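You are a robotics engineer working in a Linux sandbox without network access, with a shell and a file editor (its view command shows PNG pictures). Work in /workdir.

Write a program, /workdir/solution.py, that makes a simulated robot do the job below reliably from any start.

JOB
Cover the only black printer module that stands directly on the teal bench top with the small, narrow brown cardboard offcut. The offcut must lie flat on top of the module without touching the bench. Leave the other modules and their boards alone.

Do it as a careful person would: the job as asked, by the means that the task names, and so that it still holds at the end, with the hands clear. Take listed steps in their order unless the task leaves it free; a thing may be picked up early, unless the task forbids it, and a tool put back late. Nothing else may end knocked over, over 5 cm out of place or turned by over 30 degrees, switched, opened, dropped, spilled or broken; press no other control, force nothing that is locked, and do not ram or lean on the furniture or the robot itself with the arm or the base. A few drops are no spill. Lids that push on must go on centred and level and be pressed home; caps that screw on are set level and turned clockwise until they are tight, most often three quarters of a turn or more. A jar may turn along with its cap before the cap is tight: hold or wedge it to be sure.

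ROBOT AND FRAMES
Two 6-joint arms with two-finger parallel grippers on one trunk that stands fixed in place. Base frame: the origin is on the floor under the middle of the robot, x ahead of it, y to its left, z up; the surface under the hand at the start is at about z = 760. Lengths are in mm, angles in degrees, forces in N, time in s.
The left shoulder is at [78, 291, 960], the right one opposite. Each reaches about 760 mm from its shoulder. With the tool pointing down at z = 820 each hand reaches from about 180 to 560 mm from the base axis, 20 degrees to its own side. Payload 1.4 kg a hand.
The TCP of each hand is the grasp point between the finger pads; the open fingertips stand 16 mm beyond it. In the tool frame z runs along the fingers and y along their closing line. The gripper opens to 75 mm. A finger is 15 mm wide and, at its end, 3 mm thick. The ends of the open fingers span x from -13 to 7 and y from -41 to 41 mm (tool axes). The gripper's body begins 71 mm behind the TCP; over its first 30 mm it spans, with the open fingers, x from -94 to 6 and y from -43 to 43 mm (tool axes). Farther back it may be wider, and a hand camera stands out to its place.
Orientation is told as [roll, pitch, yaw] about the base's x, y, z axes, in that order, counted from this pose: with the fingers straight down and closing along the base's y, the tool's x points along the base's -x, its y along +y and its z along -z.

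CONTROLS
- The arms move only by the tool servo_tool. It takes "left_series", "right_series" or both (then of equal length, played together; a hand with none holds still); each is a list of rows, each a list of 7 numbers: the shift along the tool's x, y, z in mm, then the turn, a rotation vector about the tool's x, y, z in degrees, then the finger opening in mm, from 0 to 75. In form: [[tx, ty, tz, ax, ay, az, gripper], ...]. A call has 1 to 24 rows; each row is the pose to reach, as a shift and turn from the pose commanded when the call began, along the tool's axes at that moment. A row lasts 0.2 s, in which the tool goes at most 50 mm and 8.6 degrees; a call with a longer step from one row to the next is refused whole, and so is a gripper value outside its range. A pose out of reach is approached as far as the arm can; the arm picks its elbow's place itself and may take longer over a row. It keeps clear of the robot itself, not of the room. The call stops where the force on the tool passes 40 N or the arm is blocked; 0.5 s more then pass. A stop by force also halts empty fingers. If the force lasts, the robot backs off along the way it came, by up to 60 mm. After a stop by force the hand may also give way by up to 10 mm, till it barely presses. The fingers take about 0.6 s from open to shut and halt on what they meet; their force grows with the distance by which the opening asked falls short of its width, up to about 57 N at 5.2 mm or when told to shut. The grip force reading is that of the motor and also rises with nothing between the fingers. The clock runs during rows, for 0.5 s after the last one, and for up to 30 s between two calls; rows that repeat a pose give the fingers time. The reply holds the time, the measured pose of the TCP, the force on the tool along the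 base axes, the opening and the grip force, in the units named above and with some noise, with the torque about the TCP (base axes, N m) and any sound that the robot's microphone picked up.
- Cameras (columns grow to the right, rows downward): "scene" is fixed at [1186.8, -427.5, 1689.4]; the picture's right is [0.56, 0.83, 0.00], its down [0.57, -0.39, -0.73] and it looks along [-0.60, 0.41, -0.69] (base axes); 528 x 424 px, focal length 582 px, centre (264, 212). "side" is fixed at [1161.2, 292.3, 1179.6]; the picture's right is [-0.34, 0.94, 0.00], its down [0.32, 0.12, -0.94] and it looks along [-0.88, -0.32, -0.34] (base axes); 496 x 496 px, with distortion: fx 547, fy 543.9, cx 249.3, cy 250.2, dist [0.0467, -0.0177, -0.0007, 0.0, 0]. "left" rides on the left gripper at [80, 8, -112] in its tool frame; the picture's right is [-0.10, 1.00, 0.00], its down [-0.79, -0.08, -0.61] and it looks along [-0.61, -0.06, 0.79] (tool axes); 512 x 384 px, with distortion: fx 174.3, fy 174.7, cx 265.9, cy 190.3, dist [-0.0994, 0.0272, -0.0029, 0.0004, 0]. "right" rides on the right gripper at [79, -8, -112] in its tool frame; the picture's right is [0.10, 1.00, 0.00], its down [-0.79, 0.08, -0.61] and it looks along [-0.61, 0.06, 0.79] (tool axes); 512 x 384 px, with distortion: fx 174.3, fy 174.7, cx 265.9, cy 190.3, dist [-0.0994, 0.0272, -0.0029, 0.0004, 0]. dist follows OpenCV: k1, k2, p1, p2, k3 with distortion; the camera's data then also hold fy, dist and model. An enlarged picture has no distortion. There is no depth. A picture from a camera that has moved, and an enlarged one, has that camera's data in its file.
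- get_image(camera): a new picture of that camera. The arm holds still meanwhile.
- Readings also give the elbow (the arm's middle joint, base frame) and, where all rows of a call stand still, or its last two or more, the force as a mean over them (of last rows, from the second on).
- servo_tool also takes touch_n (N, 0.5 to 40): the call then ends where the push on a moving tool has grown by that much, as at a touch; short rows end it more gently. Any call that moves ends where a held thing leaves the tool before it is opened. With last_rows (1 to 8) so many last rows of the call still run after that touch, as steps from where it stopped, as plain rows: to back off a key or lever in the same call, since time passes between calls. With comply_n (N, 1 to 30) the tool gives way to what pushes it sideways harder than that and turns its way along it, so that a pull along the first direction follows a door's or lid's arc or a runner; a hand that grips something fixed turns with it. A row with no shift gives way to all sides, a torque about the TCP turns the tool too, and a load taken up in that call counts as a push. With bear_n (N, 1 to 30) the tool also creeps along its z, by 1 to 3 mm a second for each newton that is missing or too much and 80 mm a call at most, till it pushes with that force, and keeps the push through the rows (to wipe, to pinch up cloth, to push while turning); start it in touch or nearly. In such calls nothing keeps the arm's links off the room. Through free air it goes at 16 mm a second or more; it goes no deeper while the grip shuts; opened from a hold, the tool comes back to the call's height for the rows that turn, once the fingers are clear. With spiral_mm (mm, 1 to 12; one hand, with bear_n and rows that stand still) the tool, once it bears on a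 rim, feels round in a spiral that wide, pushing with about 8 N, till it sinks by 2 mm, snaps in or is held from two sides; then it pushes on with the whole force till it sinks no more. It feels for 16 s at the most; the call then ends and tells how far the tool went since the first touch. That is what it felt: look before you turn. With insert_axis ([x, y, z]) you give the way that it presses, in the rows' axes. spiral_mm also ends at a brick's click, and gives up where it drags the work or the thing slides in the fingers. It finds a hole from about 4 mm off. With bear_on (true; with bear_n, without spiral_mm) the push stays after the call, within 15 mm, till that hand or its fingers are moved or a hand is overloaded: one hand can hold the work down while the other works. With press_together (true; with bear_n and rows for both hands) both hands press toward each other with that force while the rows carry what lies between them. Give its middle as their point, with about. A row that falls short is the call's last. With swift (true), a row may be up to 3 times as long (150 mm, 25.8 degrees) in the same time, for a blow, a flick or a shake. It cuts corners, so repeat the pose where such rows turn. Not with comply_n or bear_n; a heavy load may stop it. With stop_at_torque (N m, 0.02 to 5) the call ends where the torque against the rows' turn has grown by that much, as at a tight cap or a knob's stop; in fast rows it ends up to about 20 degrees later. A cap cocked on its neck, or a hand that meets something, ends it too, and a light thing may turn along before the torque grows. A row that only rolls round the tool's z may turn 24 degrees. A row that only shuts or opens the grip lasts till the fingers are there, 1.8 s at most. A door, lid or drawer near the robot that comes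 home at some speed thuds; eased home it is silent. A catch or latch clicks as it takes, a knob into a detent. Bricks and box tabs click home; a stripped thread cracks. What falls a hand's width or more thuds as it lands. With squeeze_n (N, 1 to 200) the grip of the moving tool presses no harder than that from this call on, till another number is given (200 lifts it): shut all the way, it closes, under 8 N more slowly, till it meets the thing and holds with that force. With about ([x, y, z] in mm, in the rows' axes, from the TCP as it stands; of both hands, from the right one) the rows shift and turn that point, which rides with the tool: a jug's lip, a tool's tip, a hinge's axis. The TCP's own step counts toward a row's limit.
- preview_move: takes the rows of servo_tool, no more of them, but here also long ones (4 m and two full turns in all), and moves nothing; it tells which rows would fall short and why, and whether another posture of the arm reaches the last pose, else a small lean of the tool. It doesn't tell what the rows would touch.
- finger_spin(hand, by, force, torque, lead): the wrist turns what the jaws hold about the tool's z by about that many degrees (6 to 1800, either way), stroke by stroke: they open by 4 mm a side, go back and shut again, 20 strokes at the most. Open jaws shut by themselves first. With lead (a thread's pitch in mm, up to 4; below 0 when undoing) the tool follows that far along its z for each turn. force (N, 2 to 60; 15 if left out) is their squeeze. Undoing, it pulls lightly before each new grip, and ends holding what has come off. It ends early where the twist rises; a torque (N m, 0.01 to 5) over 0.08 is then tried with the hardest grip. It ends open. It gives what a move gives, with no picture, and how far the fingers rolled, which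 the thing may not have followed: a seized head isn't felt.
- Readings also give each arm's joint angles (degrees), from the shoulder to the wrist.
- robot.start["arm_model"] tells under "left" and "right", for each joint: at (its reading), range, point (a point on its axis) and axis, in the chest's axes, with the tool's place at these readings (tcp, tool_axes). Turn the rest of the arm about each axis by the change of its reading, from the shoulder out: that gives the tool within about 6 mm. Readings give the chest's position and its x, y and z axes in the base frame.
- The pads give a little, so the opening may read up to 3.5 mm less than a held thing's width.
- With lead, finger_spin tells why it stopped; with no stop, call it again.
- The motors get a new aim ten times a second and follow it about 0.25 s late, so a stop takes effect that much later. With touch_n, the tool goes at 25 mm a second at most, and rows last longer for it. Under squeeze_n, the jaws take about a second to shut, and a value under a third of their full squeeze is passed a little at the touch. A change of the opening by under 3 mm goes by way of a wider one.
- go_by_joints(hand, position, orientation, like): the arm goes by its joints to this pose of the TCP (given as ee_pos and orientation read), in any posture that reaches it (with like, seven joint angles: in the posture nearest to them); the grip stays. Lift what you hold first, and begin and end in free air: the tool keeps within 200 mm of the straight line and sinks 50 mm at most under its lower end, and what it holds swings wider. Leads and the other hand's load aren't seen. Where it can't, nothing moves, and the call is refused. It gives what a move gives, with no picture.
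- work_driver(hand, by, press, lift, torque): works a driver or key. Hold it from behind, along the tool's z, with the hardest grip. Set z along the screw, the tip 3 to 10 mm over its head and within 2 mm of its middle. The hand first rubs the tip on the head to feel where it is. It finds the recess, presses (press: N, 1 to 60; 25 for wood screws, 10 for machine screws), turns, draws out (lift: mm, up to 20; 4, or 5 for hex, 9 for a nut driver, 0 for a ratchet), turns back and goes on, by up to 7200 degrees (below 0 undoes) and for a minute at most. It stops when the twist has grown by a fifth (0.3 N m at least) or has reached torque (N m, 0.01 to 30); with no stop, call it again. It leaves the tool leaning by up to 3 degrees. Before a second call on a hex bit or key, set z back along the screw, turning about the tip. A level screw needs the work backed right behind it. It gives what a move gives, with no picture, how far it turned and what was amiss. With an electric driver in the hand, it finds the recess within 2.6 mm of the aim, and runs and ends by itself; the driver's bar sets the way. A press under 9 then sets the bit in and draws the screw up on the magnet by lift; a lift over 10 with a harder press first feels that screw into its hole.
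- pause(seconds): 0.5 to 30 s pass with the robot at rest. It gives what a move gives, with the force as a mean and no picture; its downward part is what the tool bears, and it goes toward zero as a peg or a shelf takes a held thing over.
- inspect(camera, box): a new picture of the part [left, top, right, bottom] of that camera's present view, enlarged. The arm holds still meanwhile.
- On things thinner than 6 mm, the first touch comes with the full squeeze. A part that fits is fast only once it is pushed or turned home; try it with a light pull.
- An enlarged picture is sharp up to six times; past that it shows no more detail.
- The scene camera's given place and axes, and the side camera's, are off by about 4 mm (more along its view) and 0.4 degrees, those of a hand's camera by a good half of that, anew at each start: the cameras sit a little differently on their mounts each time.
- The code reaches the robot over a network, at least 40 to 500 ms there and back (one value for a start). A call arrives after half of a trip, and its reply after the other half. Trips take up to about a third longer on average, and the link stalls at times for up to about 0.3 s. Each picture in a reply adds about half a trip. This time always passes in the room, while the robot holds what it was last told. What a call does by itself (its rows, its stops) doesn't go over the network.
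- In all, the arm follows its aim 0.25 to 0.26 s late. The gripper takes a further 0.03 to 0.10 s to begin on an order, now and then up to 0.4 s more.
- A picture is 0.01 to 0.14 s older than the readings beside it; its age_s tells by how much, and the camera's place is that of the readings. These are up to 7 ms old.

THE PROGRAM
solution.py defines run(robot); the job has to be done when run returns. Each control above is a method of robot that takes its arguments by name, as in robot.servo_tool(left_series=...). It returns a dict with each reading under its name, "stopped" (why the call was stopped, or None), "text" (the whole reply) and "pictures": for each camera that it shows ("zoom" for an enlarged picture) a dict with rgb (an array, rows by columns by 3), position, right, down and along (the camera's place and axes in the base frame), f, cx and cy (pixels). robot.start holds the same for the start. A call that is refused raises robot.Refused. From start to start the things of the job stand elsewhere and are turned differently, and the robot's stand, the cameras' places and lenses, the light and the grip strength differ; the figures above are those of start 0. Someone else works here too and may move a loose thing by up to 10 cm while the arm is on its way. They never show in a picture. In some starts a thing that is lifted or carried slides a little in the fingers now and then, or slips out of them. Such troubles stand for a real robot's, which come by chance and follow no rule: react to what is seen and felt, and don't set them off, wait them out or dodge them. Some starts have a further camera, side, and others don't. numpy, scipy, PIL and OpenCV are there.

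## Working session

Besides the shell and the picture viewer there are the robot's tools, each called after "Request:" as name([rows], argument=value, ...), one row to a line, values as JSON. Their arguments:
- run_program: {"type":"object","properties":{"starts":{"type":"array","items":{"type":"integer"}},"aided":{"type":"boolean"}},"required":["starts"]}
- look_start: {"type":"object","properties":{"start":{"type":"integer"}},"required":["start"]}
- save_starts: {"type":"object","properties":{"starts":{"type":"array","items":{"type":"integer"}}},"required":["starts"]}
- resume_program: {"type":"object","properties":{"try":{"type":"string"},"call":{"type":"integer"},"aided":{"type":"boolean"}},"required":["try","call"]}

Start 0 reads:
clock: 0.0
left_ee_pos: [292.2, 160.0, 989.0]
left_orientation: [-0.7, 0.0, 0.0]
left_ft_force: [0.0, -0.4, 0.6]
left_wrist_torque: [0.0, 0.01, -0.02]
left_opening: 74.9
left_grasp_force: 0.1
left_joint angles: [26.5, 7.9, 0.0, 94.1, 77.7, 89.4, 26.5]
left_elbow: [109.0, 273.0, 1221.8]
right_ee_pos: [311.2, -121.3, 949.2]
right_orientation: [0.8, -0.4, 0.0]
right_ft_force: [0.2, 0.3, -0.8]
right_wrist_torque: [0.02, 0.0, 0.01]
right_opening: 75.0
right_grasp_force: 0.0
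right_joint angles: [31.0, 15.5, 0.0, 93.8, 69.9, 89.5, 31.0]
right_elbow: [140.6, -251.2, 1214.0]
chest position: [-0.1, -0.2, 960.0]
chest axes: [[1.0, 0.0, 0.0], [0.0, 1.0, 0.0], [0.0, 0.0, 1.0]]
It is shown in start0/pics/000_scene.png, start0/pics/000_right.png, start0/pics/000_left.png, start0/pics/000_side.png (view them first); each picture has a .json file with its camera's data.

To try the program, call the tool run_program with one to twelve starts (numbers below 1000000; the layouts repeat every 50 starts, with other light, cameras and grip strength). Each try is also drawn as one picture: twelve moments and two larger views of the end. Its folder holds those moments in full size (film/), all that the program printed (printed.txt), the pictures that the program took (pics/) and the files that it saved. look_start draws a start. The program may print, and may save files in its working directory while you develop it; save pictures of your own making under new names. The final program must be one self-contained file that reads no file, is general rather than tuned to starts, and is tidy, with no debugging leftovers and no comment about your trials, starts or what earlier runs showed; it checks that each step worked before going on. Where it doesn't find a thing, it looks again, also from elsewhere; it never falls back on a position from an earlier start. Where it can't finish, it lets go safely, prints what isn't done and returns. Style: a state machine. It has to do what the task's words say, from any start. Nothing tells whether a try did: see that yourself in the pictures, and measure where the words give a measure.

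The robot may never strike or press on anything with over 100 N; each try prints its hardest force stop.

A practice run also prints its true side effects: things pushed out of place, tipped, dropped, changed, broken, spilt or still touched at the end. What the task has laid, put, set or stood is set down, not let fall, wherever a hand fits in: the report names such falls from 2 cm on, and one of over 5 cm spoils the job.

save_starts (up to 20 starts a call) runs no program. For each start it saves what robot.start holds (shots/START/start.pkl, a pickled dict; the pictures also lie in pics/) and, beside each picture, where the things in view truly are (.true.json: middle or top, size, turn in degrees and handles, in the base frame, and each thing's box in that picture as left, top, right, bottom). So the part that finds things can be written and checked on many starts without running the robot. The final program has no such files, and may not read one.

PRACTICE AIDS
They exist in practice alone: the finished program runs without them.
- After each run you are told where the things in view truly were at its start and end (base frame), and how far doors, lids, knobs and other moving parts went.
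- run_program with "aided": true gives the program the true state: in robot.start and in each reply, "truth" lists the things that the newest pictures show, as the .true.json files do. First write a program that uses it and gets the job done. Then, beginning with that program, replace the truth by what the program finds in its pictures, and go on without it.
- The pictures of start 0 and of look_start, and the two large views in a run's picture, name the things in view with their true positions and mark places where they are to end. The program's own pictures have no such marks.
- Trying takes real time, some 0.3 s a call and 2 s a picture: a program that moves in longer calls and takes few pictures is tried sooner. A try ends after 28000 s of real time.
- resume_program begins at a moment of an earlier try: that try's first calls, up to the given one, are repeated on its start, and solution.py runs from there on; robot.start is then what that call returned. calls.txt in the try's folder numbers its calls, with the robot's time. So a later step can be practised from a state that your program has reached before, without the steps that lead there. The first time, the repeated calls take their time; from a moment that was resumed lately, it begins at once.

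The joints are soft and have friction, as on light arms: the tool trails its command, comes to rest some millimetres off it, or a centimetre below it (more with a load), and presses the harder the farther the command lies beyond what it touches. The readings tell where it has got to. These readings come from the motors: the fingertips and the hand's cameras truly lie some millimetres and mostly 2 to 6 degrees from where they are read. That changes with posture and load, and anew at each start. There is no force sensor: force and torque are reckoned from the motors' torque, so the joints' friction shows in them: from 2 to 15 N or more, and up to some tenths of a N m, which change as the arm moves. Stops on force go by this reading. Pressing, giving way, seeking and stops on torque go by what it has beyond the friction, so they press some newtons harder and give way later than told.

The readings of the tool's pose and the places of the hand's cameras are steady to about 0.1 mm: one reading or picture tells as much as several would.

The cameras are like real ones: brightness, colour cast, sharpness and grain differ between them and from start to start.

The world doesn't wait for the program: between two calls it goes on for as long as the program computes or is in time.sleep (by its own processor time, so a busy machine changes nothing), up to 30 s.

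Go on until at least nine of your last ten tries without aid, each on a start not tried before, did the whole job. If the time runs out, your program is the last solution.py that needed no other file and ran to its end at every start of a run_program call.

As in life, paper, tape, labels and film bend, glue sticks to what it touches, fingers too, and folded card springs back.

```bash
cd /workdir; ls -laR . | head -50; cat start0/pics/*.json; nproc; free -g; python3 -V; pip list 2>/dev/null
```

```text
.:
total 16
drwxr-xr-x  4 agent agent 4096 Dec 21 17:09 .
drwxr-xr-x 22 root  root  4096 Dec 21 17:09 ..
drwxr-xr-x  2 agent agent 4096 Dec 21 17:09 pics
drwxr-xr-x  3 agent agent 4096 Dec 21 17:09 start0

./pics:
total 8
drwxr-xr-x 2 agent agent 4096 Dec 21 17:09 .
drwxr-xr-x 4 agent agent 4096 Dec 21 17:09 ..

./start0:
total 12
drwxr-xr-x 3 agent agent 4096 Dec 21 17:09 .
drwxr-xr-x 4 agent agent 4096 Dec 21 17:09 ..
drwxr-xr-x 2 agent agent 4096 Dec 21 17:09 pics

./start0/pics:
total 1052
drwxr-xr-x 2 agent agent   4096 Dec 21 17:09 .
drwxr-xr-x 3 agent agent   4096 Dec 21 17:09 ..
-rw-r--r-- 1 agent agent    276 Jan  1  1970 000_left.json
-rw-r--r-- 1 agent agent 241108 Jan  1  1970 000_left.png
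-rw-r--r-- 1 agent agent    276 Jan  1  1970 000_right.json
-rw-r--r-- 1 agent agent 249818 Jan  1  1970 000_right.png
-rw-r--r-- 1 agent agent    196 Jan  1  1970 000_scene.json
-rw-r--r-- 1 agent agent 272970 Jan  1  1970 000_scene.png
-rw-r--r-- 1 agent agent    273 Jan  1  1970 000_side.json
-rw-r--r-- 1 agent agent 283443 Jan  1  1970 000_side.png
{"position": [212.9, 168.6, 1101.4], "right": [0.0971, 0.9952, -0.0129], "down": [0.7871, -0.0688, 0.613], "along": [0.6092, -0.0697, -0.7899], "f": 174.3, "cx": 265.9, "cy": 190.3, "fy": 174.7, "dist": [-0.0994, 0.0272, -0.0029, 0.0004, 0], "model": "radial", "age_s": 0.048}{"position": [230.3, -129.9, 1061.2], "right": [-0.0972, 0.9952, 0.0129], "down": [0.7827, 0.0683, 0.6187], "along": [0.6148, 0.0702, -0.7856], "f": 174.3, "cx": 265.9, "cy": 190.3, "fy": 174.7, "dist": [-0.0994, 0.0272, -0.0029, 0.0004, 0], "model": "radial", "age_s": 0.017}{"position": [1186.8, -427.5, 1689.4], "right": [0.5626, 0.8267, 0.0], "down": [0.5692, -0.3874, -0.7252], "along": [-0.5996, 0.408, -0.6885], "f": 582.5, "cx": 264.0, "cy": 212.0, "age_s": 0.035}{"position": [1161.2, 292.3, 1179.6], "right": [-0.3405, 0.9402, 0.0], "down": [0.3227, 0.1169, -0.9393], "along": [-0.8831, -0.3198, -0.3432], "f": 547.0, "cx": 249.3, "cy": 250.2, "fy": 543.9, "dist": [0.0467, -0.0177, -0.0007, 0.0, 0], "model": "radial", "age_s": 0.034}2
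               total        used        free      shared  buff/cache   available
Mem:               3           0           3           0           0           3
Swap:              0           0           0
Python 3.13.15
```

View /workdir/start0/pics/000_scene.png

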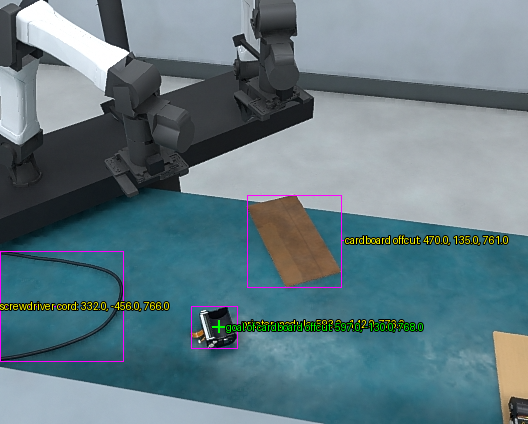

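View /workdir/start0/pics/000_right.png

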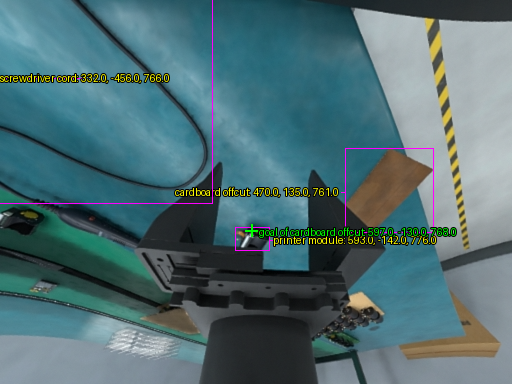

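View /workdir/start0/pics/000_left.png

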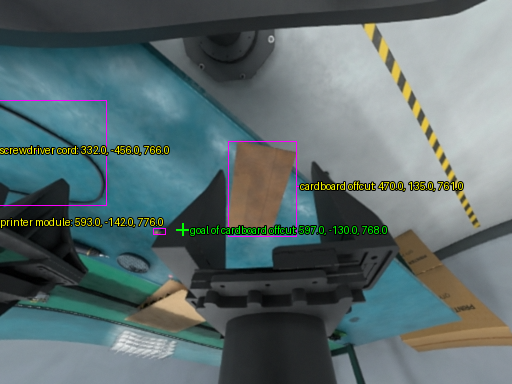

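View /workdir/start0/pics/000_side.png

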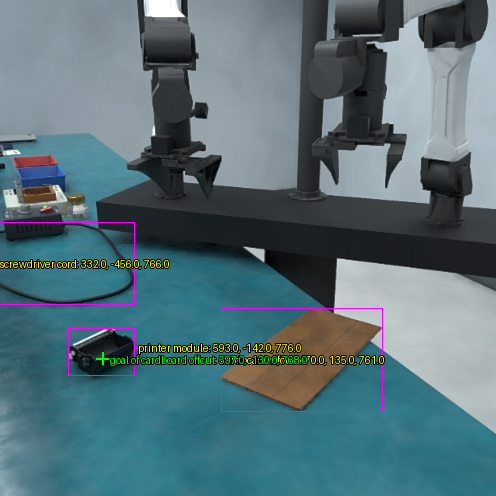

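Request:
save_starts(starts=[0,1,2,3,4,5,6,7,8,9,10,11,12,13,14,15,16,17,18,19])

```text
shots/0: start.pkl, pics/000_scene.true.json, pics/000_right.true.json, pics/000_left.true.json, pics/000_side.true.json
shots/1: start.pkl, pics/000_scene.true.json, pics/000_right.true.json, pics/000_left.true.json, pics/000_side.true.json
shots/2: start.pkl, pics/000_scene.true.json, pics/000_right.true.json, pics/000_left.true.json, pics/000_side.true.json
shots/3: start.pkl, pics/000_scene.true.json, pics/000_right.true.json, pics/000_left.true.json, pics/000_side.true.json
shots/4: start.pkl, pics/000_scene.true.json, pics/000_right.true.json, pics/000_left.true.json, pics/000_side.true.json
shots/5: start.pkl, pics/000_scene.true.json, pics/000_right.true.json, pics/000_left.true.json, pics/000_side.true.json
shots/6: start.pkl, pics/000_scene.true.json, pics/000_right.true.json, pics/000_left.true.json, pics/000_side.true.json
shots/7: start.pkl, pics/000_scene.true.json, pics/000_right.true.json, pics/000_left.true.json, pics/000_side.true.json
shots/8: start.pkl, pics/000_scene.true.json, pics/000_right.true.json, pics/000_left.true.json, pics/000_side.true.json
shots/9: start.pkl, pics/000_scene.true.json, pics/000_right.true.json, pics/000_left.true.json, pics/000_side.true.json
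shots/10: start.pkl, pics/000_scene.true.json, pics/000_right.true.json, pics/000_left.true.json, pics/000_side.true.json
shots/11: start.pkl, pics/000_scene.true.json, pics/000_right.true.json, pics/000_left.true.json, pics/000_side.true.json
shots/12: start.pkl, pics/000_scene.true.json, pics/000_right.true.json, pics/000_left.true.json, pics/000_side.true.json
shots/13: start.pkl, pics/000_scene.true.json, pics/000_right.true.json, pics/000_left.true.json, pics/000_side.true.json
shots/14: start.pkl, pics/000_scene.true.json, pics/000_right.true.json, pics/000_left.true.json, pics/000_side.true.json
shots/15: start.pkl, pics/000_scene.true.json, pics/000_right.true.json, pics/000_left.true.json, pics/000_side.true.json
shots/16: start.pkl, pics/000_scene.true.json, pics/000_right.true.json, pics/000_left.true.json, pics/000_side.true.json
shots/17: start.pkl, pics/000_scene.true.json, pics/000_right.true.json, pics/000_left.true.json, pics/000_side.true.json
shots/18: start.pkl, pics/000_scene.true.json, pics/000_right.true.json, pics/000_left.true.json, pics/000_side.true.json
shots/19: start.pkl, pics/000_scene.true.json, pics/000_right.true.json, pics/000_left.true.json, pics/000_side.true.json
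```

```bash
cd /workdir; ls -R shots | head -40; cat shots/0/pics/*.true.json; python3 -c "
import numpy, scipy, cv2, PIL; print(numpy.__version__, scipy.__version__, cv2.__version__, PIL.__version__)"; python3 -c "import matplotlib" ; python3 -c "import skimage"; python3 -c "import sklearn"; python3 -c "import torch"; which gcc g++
```

```text
shots:
0
1
10
11
12
13
14
15
16
17
18
19
2
3
4
5
6
7
8
9

shots/0:
pics
start.pkl

shots/0/pics:
000_left.json
000_left.png
000_left.true.json
000_right.json
000_right.png
000_right.true.json
000_scene.json
000_scene.png
000_scene.true.json
000_side.json
000_side.png
000_side.true.json

{"time_s": 0.0, "things": [{"name": "cardboard offcut", "centre": [470.0, 135.0, 761.0], "size": [260.0, 125.0, 3.0], "yaw": -15.0, "tilt": 0, "foot_top_z": [760.0, 763.0], "box": [228, 141, 296, 236]}, {"name": "printer module", "centre": [593.0, -142.0, 776.0], "size": [71.0, 80.0, 32.0], "yaw": 162.0, "tilt": 0, "foot_top_z": [760.0, 792.0], "box": [153, 228, 165, 234]}, {"name": "screwdriver cord", "centre": [332.0, -456.0, 766.0], "corners": [[409.0, -702.0, 765.0], [512.0, -635.0, 786.0], [364.0, -234.0, 764.0], [83.0, -516.0, 766.0]], "top_z": 787.0, "box": [-8, 100, 106, 205]}]}{"time_s": 0.0, "things": [{"name": "cardboard offcut", "centre": [470.0, 135.0, 761.0], "size": [260.0, 125.0, 3.0], "yaw": -15.0, "tilt": 0, "foot_top_z": [760.0, 763.0], "box": [345, 148, 433, 232]}, {"name": "printer module", "centre": [593.0, -142.0, 776.0], "size": [71.0, 80.0, 32.0], "yaw": 162.0, "tilt": 0, "foot_top_z": [760.0, 792.0], "box": [235, 227, 269, 250]}, {"name": "screwdriver cord", "centre": [332.0, -456.0, 766.0], "corners": [[409.0, -702.0, 765.0], [512.0, -635.0, 786.0], [364.0, -234.0, 764.0], [83.0, -516.0, 766.0]], "top_z": 787.0, "box":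 [-46, -46, 212, 203]}]}{"time_s": 0.0, "things": [{"name": "cardboard offcut", "centre": [470.0, 135.0, 761.0], "size": [260.0, 125.0, 3.0], "yaw": -15.0, "tilt": 0, "foot_top_z": [760.0, 763.0], "box": [247, 195, 341, 287]}, {"name": "printer module", "centre": [593.0, -142.0, 776.0], "size": [71.0, 80.0, 32.0], "yaw": 162.0, "tilt": 0, "foot_top_z": [760.0, 792.0], "box": [191, 306, 237, 348]}, {"name": "screwdriver cord", "centre": [332.0, -456.0, 766.0], "corners": [[409.0, -702.0, 765.0], [512.0, -635.0, 786.0], [364.0, -234.0, 764.0], [83.0, -516.0, 766.0]], "top_z": 787.0, "box": [0, 251, 123, 361]}]}{"time_s": 0.0, "things": [{"name": "cardboard offcut", "centre": [470.0, 135.0, 761.0], "size": [260.0, 125.0, 3.0], "yaw": -15.0, "tilt": 0, "foot_top_z": [760.0, 763.0], "box": [221, 308, 382, 411]}, {"name": "printer module", "centre": [593.0, -142.0, 776.0], "size": [71.0, 80.0, 32.0], "yaw": 162.0, "tilt": 0, "foot_top_z": [760.0, 792.0], "box": [68, 328, 134, 375]}, {"name": "screwdriver cord", "centre": [332.0, -456.0, 766.0], "corners": [[409.0, -702.0, 765.0], [512.0, -635.0, 786.0], [364.0, -234.0, 764.0], [83.0, -516.0, 766.0]], "top_z": 787.0, "box": [-4, 222, 134, 304]}]}2.3.5 1.16.1 4.12.0 12.3.0Traceback (most recent call last):
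  File "<string>", line 1, in <module>
    import matplotlib
ModuleNotFoundError: No module named 'matplotlib'
Traceback (most recent call last):
  File "<string>", line 1, in <module>
    import skimage
ModuleNotFoundError: No module named 'skimage'
Traceback (most recent call last):
  File "<string>", line 1, in <module>
    import sklearn
ModuleNotFoundError: No module named 'sklearn'
Traceback (most recent call last):
  File "<string>", line 1, in <module>
    import torch
ModuleNotFoundError: No module named 'torch'
which: no gcc in (/usr/local/sbin:/usr/local/bin:/usr/sbin:/usr/bin:/sbin:/bin)
which: no g++ in (/usr/local/sbin:/usr/local/bin:/usr/sbin:/usr/bin:/sbin:/bin)
```

Request:
save_starts(starts=[20,21,22,23,24,25,26,27,28,29])

```text
shots/20: start.pkl, pics/000_scene.true.json, pics/000_right.true.json, pics/000_left.true.json, pics/000_side.true.json
shots/21: start.pkl, pics/000_scene.true.json, pics/000_right.true.json, pics/000_left.true.json, pics/000_side.true.json
shots/22: start.pkl, pics/000_scene.true.json, pics/000_right.true.json, pics/000_left.true.json, pics/000_side.true.json
shots/23: start.pkl, pics/000_scene.true.json, pics/000_right.true.json, pics/000_left.true.json, pics/000_side.true.json
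shots/24: start.pkl, pics/000_scene.true.json, pics/000_right.true.json, pics/000_left.true.json, pics/000_side.true.json
shots/25: start.pkl, pics/000_scene.true.json, pics/000_right.true.json, pics/000_left.true.json, pics/000_side.true.json
shots/26: start.pkl, pics/000_scene.true.json, pics/000_right.true.json, pics/000_left.true.json, pics/000_side.true.json
shots/27: start.pkl, pics/000_scene.true.json, pics/000_right.true.json, pics/000_left.true.json, pics/000_side.true.json
shots/28: start.pkl, pics/000_scene.true.json, pics/000_right.true.json, pics/000_left.true.json, pics/000_side.true.json
shots/29: start.pkl, pics/000_scene.true.json, pics/000_right.true.json, pics/000_left.true.json, pics/000_side.true.json
```

```bash
cd /workdir; cat > /tmp/a.py <<'E'
import pickle, json, glob, numpy as np, cv2, os
s=pickle.load(open('shots/0/start.pkl','rb'))
for k,v in s.items():
    if k=='pictures':
        for c,p in v.items(): print(c,{a:(b.shape if a=='rgb' else b) for a,b in p.items()})
    else: print(k,':',v)
for i in range(20):
    th={}
    for f in glob.glob(f'shots/{i}/pics/*.true.json'):
        for t in json.load(open(f))['things']: th[t['name']]=t
    s=pickle.load(open(f'shots/{i}/start.pkl','rb'))
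    print(i,[(n,t['centre'],t.get('size'),t.get('yaw')) for n,t in th.items() if 'cord' not in n], list(s['pictures']))
ims=[cv2.imread(f'shots/{i}/pics/000_scene.png') for i in range(20)]
print([i.shape for i in ims])
E
python3 /tmp/a.py
```

```text
stopped : None
text : clock: 0.0
left_ee_pos: [292.2, 160.0, 989.0]
left_orientation: [-0.7, 0.0, 0.0]
left_ft_force: [0.0, -0.4, 0.6]
left_wrist_torque: [0.0, 0.01, -0.02]
left_opening: 74.9
left_grasp_force: 0.1
left_joint angles: [26.5, 7.9, 0.0, 94.1, 77.7, 89.4, 26.5]
left_elbow: [109.0, 273.0, 1221.8]
right_ee_pos: [311.2, -121.3, 949.2]
right_orientation: [0.8, -0.4, 0.0]
right_ft_force: [0.2, 0.3, -0.8]
right_wrist_torque: [0.02, 0.0, 0.01]
right_opening: 75.0
right_grasp_force: 0.0
right_joint angles: [31.0, 15.5, 0.0, 93.8, 69.9, 89.5, 31.0]
right_elbow: [140.6, -251.2, 1214.0]
chest position: [-0.1, -0.2, 960.0]
chest axes: [[1.0, 0.0, 0.0], [0.0, 1.0, 0.0], [0.0, 0.0, 1.0]]
clock : 0.0
left_ee_pos : [292.2, 160.0, 989.0]
left_orientation : [-0.7, 0.0, 0.0]
left_ft_force : [0.0, -0.4, 0.6]
left_wrist_torque : [0.0, 0.01, -0.02]
left_opening : 74.9
left_grasp_force : 0.1
left_joint angles : [26.5, 7.9, 0.0, 94.1, 77.7, 89.4, 26.5]
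left_elbow : [109.0, 273.0, 1221.8]
right_ee_pos : [311.2, -121.3, 949.2]
right_orientation : [0.8, -0.4, 0.0]
right_ft_force : [0.2, 0.3, -0.8]
right_wrist_torque : [0.02, 0.0, 0.01]
right_opening : 75.0
right_grasp_force : 0.0
right_joint angles : [31.0, 15.5, 0.0, 93.8, 69.9, 89.5, 31.0]
right_elbow : [140.6, -251.2, 1214.0]
chest position : [-0.1, -0.2, 960.0]
chest axes : [[1.0, 0.0, 0.0], [0.0, 1.0, 0.0], [0.0, 0.0, 1.0]]
scene {'position': array([1186.8, -427.5, 1689.4]), 'right': array([0.5626, 0.8267, 0.    ]), 'down': array([ 0.5692, -0.3874, -0.7252]), 'along': array([-0.5996,  0.408 , -0.6885]), 'f': 582.5, 'cx': 264.0, 'cy': 212.0, 'age_s': 0.035, 'rgb': (424, 528, 3)}
right {'position': array([ 230.3, -129.9, 1061.2]), 'right': array([-0.0972,  0.9952,  0.0129]), 'down': array([0.7827, 0.0683, 0.6187]), 'along': array([ 0.6148,  0.0702, -0.7856]), 'f': 174.3, 'cx': 265.9, 'cy': 190.3, 'fy': 174.7, 'dist': array([-0.0994,  0.0272, -0.0029,  0.0004,  0.    ]), 'model': 'radial', 'age_s': 0.017, 'rgb': (384, 512, 3)}
left {'position': array([ 212.9,  168.6, 1101.4]), 'right': array([ 0.0971,  0.9952, -0.0129]), 'down': array([ 0.7871, -0.0688,  0.613 ]), 'along': array([ 0.6092, -0.0697, -0.7899]), 'f': 174.3, 'cx': 265.9, 'cy': 190.3, 'fy': 174.7, 'dist': array([-0.0994,  0.0272, -0.0029,  0.0004,  0.    ]), 'model': 'radial', 'age_s': 0.048, 'rgb': (384, 512, 3)}
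side {'position': array([1161.2,  292.3, 1179.6]), 'right': array([-0.3405,  0.9402,  0.    ]), 'down': array([ 0.3227,  0.1169, -0.9393]), 'along': array([-0.8831, -0.3198, -0.3432]), 'f': 547.0, 'cx': 249.3, 'cy': 250.2, 'fy': 543.9, 'dist': array([ 0.0467, -0.0177, -0.0007,  0.    ,  0.    ]), 'model': 'radial', 'age_s': 0.034, 'rgb': (496, 496, 3)}
arm_model : {'left': {'at': [26.51, 7.9, 0.0, 94.1, 77.69, 89.35, 26.54], 'range': [[-148.0, 173.0], [-88.0, 118.0], [0.0, 0.0], [2.0, 175.0], [-88.0, 88.0], [2.0, 178.0], [-118.0, 118.0]], 'point': [[60.0, 300.0, -40.9], [77.9, 291.1, 0.0], [77.9, 291.1, 0.0], [110.4, 274.9, 261.5], [336.0, 162.3, 269.2], [371.7, 144.5, 195.4], [336.3, 161.7, 159.9]], 'axis': [[0.0, 0.0, -1.0], [0.4463, 0.8949, 0.0], [0.0, 0.0, 0.0], [0.4463, 0.8949, 0.0], [0.4463, 0.8949, 0.0], [0.8948, -0.4463, 0.0053], [0.0003, 0.0124, 0.9999]], 'slides': [False, False, False, False, False, False, False], 'tcp': [292.3, 160.1, 29.0], 'tool_axes': [[-1.0, -0.0004, 0.0003], [-0.0004, 0.9999, -0.0124], [-0.0003, -0.0124, -0.9999]]}, 'right': {'at': [30.96, 15.55, 0.0, 93.78, 69.93, 89.49, 31.01], 'range': [[-148.0, 173.0], [-88.0, 118.0], [0.0, 0.0], [2.0, 175.0], [-88.0, 88.0], [2.0, 178.0], [-118.0, 118.0]], 'point': [[60.0, -300.0, -40.9], [77.1, -289.7, 0.0], [77.1, -289.7, 0.0], [137.8, -253.3, 254.3], [353.1, -124.1, 229.9], [387.8, -103.3, 156.4], [354.2, -123.1, 120.6]], 'axis': [[0.0, 0.0, 1.0], [-0.5145, 0.8575, 0.0], [0.0, 0.0, 0.0], [-0.5145, 0.8575, 0.0], [-0.5145, 0.8575, 0.0], [-0.8574, -0.5144, -0.0131], [0.0067, 0.0144, -0.9999]], 'slides': [False, False, False, False, False, False, False], 'tcp': [311.0, -121.2, -10.7], 'tool_axes': [[-1.0, 0.0008, -0.0066], [0.0007, 0.9999, 0.0144], [0.0067, 0.0144, -0.9999]]}}
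0 [('cardboard offcut', [470.0, 135.0, 761.0], [260.0, 125.0, 3.0], -15.0), ('printer module', [593.0, -142.0, 776.0], [71.0, 80.0, 32.0], 162.0)] ['scene', 'right', 'left', 'side']
1 [('cardboard offcut', [620.0, 172.0, 761.0], [260.0, 125.0, 3.0], 110.0), ('printer module', [581.0, -198.0, 776.0], [71.0, 80.0, 32.0], -82.0), ('small module board', [591.0, -197.0, 761.0], [54.0, 11.0, 4.0], -82.0)] ['scene', 'right', 'left', 'side']
2 [('cardboard offcut', [409.0, 1.0, 761.0], [260.0, 125.0, 3.0], 110.0), ('printer module', [472.0, -221.0, 776.0], [71.0, 80.0, 32.0], -89.0), ('small module board', [483.0, -221.0, 761.0], [54.0, 11.0, 4.0], -89.0)] ['scene', 'right', 'left', 'side']
3 [('cardboard offcut', [520.0, 134.0, 761.0], [260.0, 125.0, 3.0], 119.0), ('printer module', [601.0, -75.0, 776.0], [71.0, 80.0, 32.0], 42.0), ('small module board', [594.0, -67.0, 761.0], [54.0, 11.0, 4.0], 42.0)] ['scene', 'right', 'left', 'side']
4 [('cardboard offcut', [387.0, 54.0, 761.0], [260.0, 125.0, 3.0], 31.0), ('printer module', [692.0, -133.0, 776.0], [71.0, 80.0, 32.0], -98.0)] ['scene', 'right', 'left', 'side']
5 [('cardboard offcut', [476.0, 105.0, 761.0], [260.0, 125.0, 3.0], -177.0), ('printer module', [637.0, -253.0, 776.0], [71.0, 80.0, 32.0], -146.0)] ['scene', 'right', 'left', 'side']
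6 [('cardboard offcut', [416.0, 40.0, 761.0], [260.0, 125.0, 3.0], 11.0), ('printer module', [480.0, -162.0, 776.0], [71.0, 80.0, 32.0], 156.0)] ['scene', 'right', 'left', 'side']
7 [('cardboard offcut', [696.0, 142.0, 761.0], [260.0, 125.0, 3.0], -172.0), ('printer module', [749.0, -178.0, 776.0], [71.0, 80.0, 32.0], -106.0)] ['scene', 'right', 'left', 'side']
8 [('cardboard offcut', [405.0, 82.0, 761.0], [260.0, 125.0, 3.0], -132.0), ('printer module', [450.0, -179.0, 776.0], [71.0, 80.0, 32.0], 45.0), ('small module board', [442.0, -172.0, 761.0], [54.0, 11.0, 4.0], 45.0)] ['scene', 'right', 'left', 'side']
9 [('cardboard offcut', [486.0, 62.0, 761.0], [260.0, 125.0, 3.0], -128.0), ('printer module', [605.0, -83.0, 776.0], [71.0, 80.0, 32.0], 50.0), ('small module board', [597.0, -77.0, 761.0], [54.0, 11.0, 4.0], 50.0)] ['scene', 'right', 'left', 'side']
10 [('cardboard offcut', [460.0, 120.0, 761.0], [260.0, 125.0, 3.0], 160.0), ('printer module', [606.0, -165.0, 776.0], [71.0, 80.0, 32.0], -102.0), ('small module board', [616.0, -167.0, 761.0], [54.0, 11.0, 4.0], -102.0)] ['scene', 'right', 'left', 'side']
11 [('cardboard offcut', [494.0, 110.0, 761.0], [260.0, 125.0, 3.0], -30.0), ('printer module', [536.0, -202.0, 776.0], [71.0, 80.0, 32.0], -147.0)] ['scene', 'right', 'left', 'side']
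12 [('cardboard offcut', [692.0, 214.0, 761.0], [260.0, 125.0, 3.0], 35.0), ('printer module', [725.0, -255.0, 776.0], [71.0, 80.0, 32.0], -146.0)] ['scene', 'right', 'left', 'side']
13 [('cardboard offcut', [593.0, 165.0, 761.0], [260.0, 125.0, 3.0], -87.0), ('printer module', [548.0, -148.0, 776.0], [71.0, 80.0, 32.0], -21.0), ('small module board', [552.0, -138.0, 761.0], [54.0, 11.0, 4.0], -21.0)] ['scene', 'right', 'left', 'side']
14 [('cardboard offcut', [376.0, 107.0, 761.0], [260.0, 125.0, 3.0], -152.0), ('printer module', [578.0, -51.0, 776.0], [71.0, 80.0, 32.0], 142.0), ('small module board', [571.0, -59.0, 761.0], [54.0, 11.0, 4.0], 142.0)] ['scene', 'right', 'left', 'side']
15 [('cardboard offcut', [513.0, 55.0, 761.0], [260.0, 125.0, 3.0], -14.0), ('printer module', [590.0, -287.0, 776.0], [71.0, 80.0, 32.0], -139.0)] ['scene', 'right', 'left', 'side']
16 [('cardboard offcut', [576.0, 168.0, 761.0], [260.0, 125.0, 3.0], -179.0), ('printer module', [717.0, -179.0, 776.0], [71.0, 80.0, 32.0], -43.0), ('small module board', [724.0, -172.0, 761.0], [54.0, 11.0, 4.0], -43.0)] ['scene', 'right', 'left', 'side']
17 [('cardboard offcut', [534.0, 81.0, 761.0], [260.0, 125.0, 3.0], -118.0), ('printer module', [614.0, -213.0, 776.0], [71.0, 80.0, 32.0], -132.0), ('supply switch', [219.0, -584.0, 819.0], None, None)] ['scene', 'right', 'left', 'side']
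18 [('cardboard offcut', [630.0, 87.0, 761.0], [260.0, 125.0, 3.0], -153.0), ('printer module', [624.0, -191.0, 776.0], [71.0, 80.0, 32.0], 179.0)] ['scene', 'right', 'left', 'side']
19 [('cardboard offcut', [620.0, 241.0, 761.0], [260.0, 125.0, 3.0], -47.0), ('printer module', [521.0, -194.0, 776.0], [71.0, 80.0, 32.0], 141.0)] ['scene', 'right', 'left', 'side']
[(424, 528, 3), (424, 528, 3), (424, 528, 3), (424, 528, 3), (424, 528, 3), (424, 528, 3), (424, 528, 3), (424, 528, 3), (424, 528, 3), (424, 528, 3), (424, 528, 3), (424, 528, 3), (424, 528, 3), (424, 528, 3), (424, 528, 3), (424, 528, 3), (424, 528, 3), (424, 528, 3), (424, 528, 3), (424, 528, 3)]
```

```bash
cd /workdir; mkdir -p dev; cat > dev/mont.py <<'E'
import cv2, numpy as np, sys
def mont(ims, cols, scale=1.0, labels=None):
    out=[]
    h=max(i.shape[0] for i in ims); w=max(i.shape[1] for i in ims)
    for k,i in enumerate(ims):
        c=np.zeros((h,w,3),np.uint8); c[:i.shape[0],:i.shape[1]]=i if i.ndim==3 else i[...,None]
        if scale!=1: c=cv2.resize(c,None,fx=scale,fy=scale,interpolation=cv2.INTER_AREA if scale<1 else cv2.INTER_CUBIC)
        if labels: cv2.putText(c,str(labels[k]),(4,18),0,0.6,(0,255,255),2)
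        out.append(c)
    while len(out)%cols: out.append(np.zeros_like(out[0]))
    return np.vstack([np.hstack(out[r:r+cols]) for r in range(0,len(out),cols)])
E
cd dev; python3 -c "
from mont import *
for c in ['scene','side']:
    cv2.imwrite(f'm_{c}.png',mont([cv2.imread(f'../shots/{i}/pics/000_{c}.png') for i in range(20)],5,0.75,list(range(20))))
"
```

```text
(no output)
```

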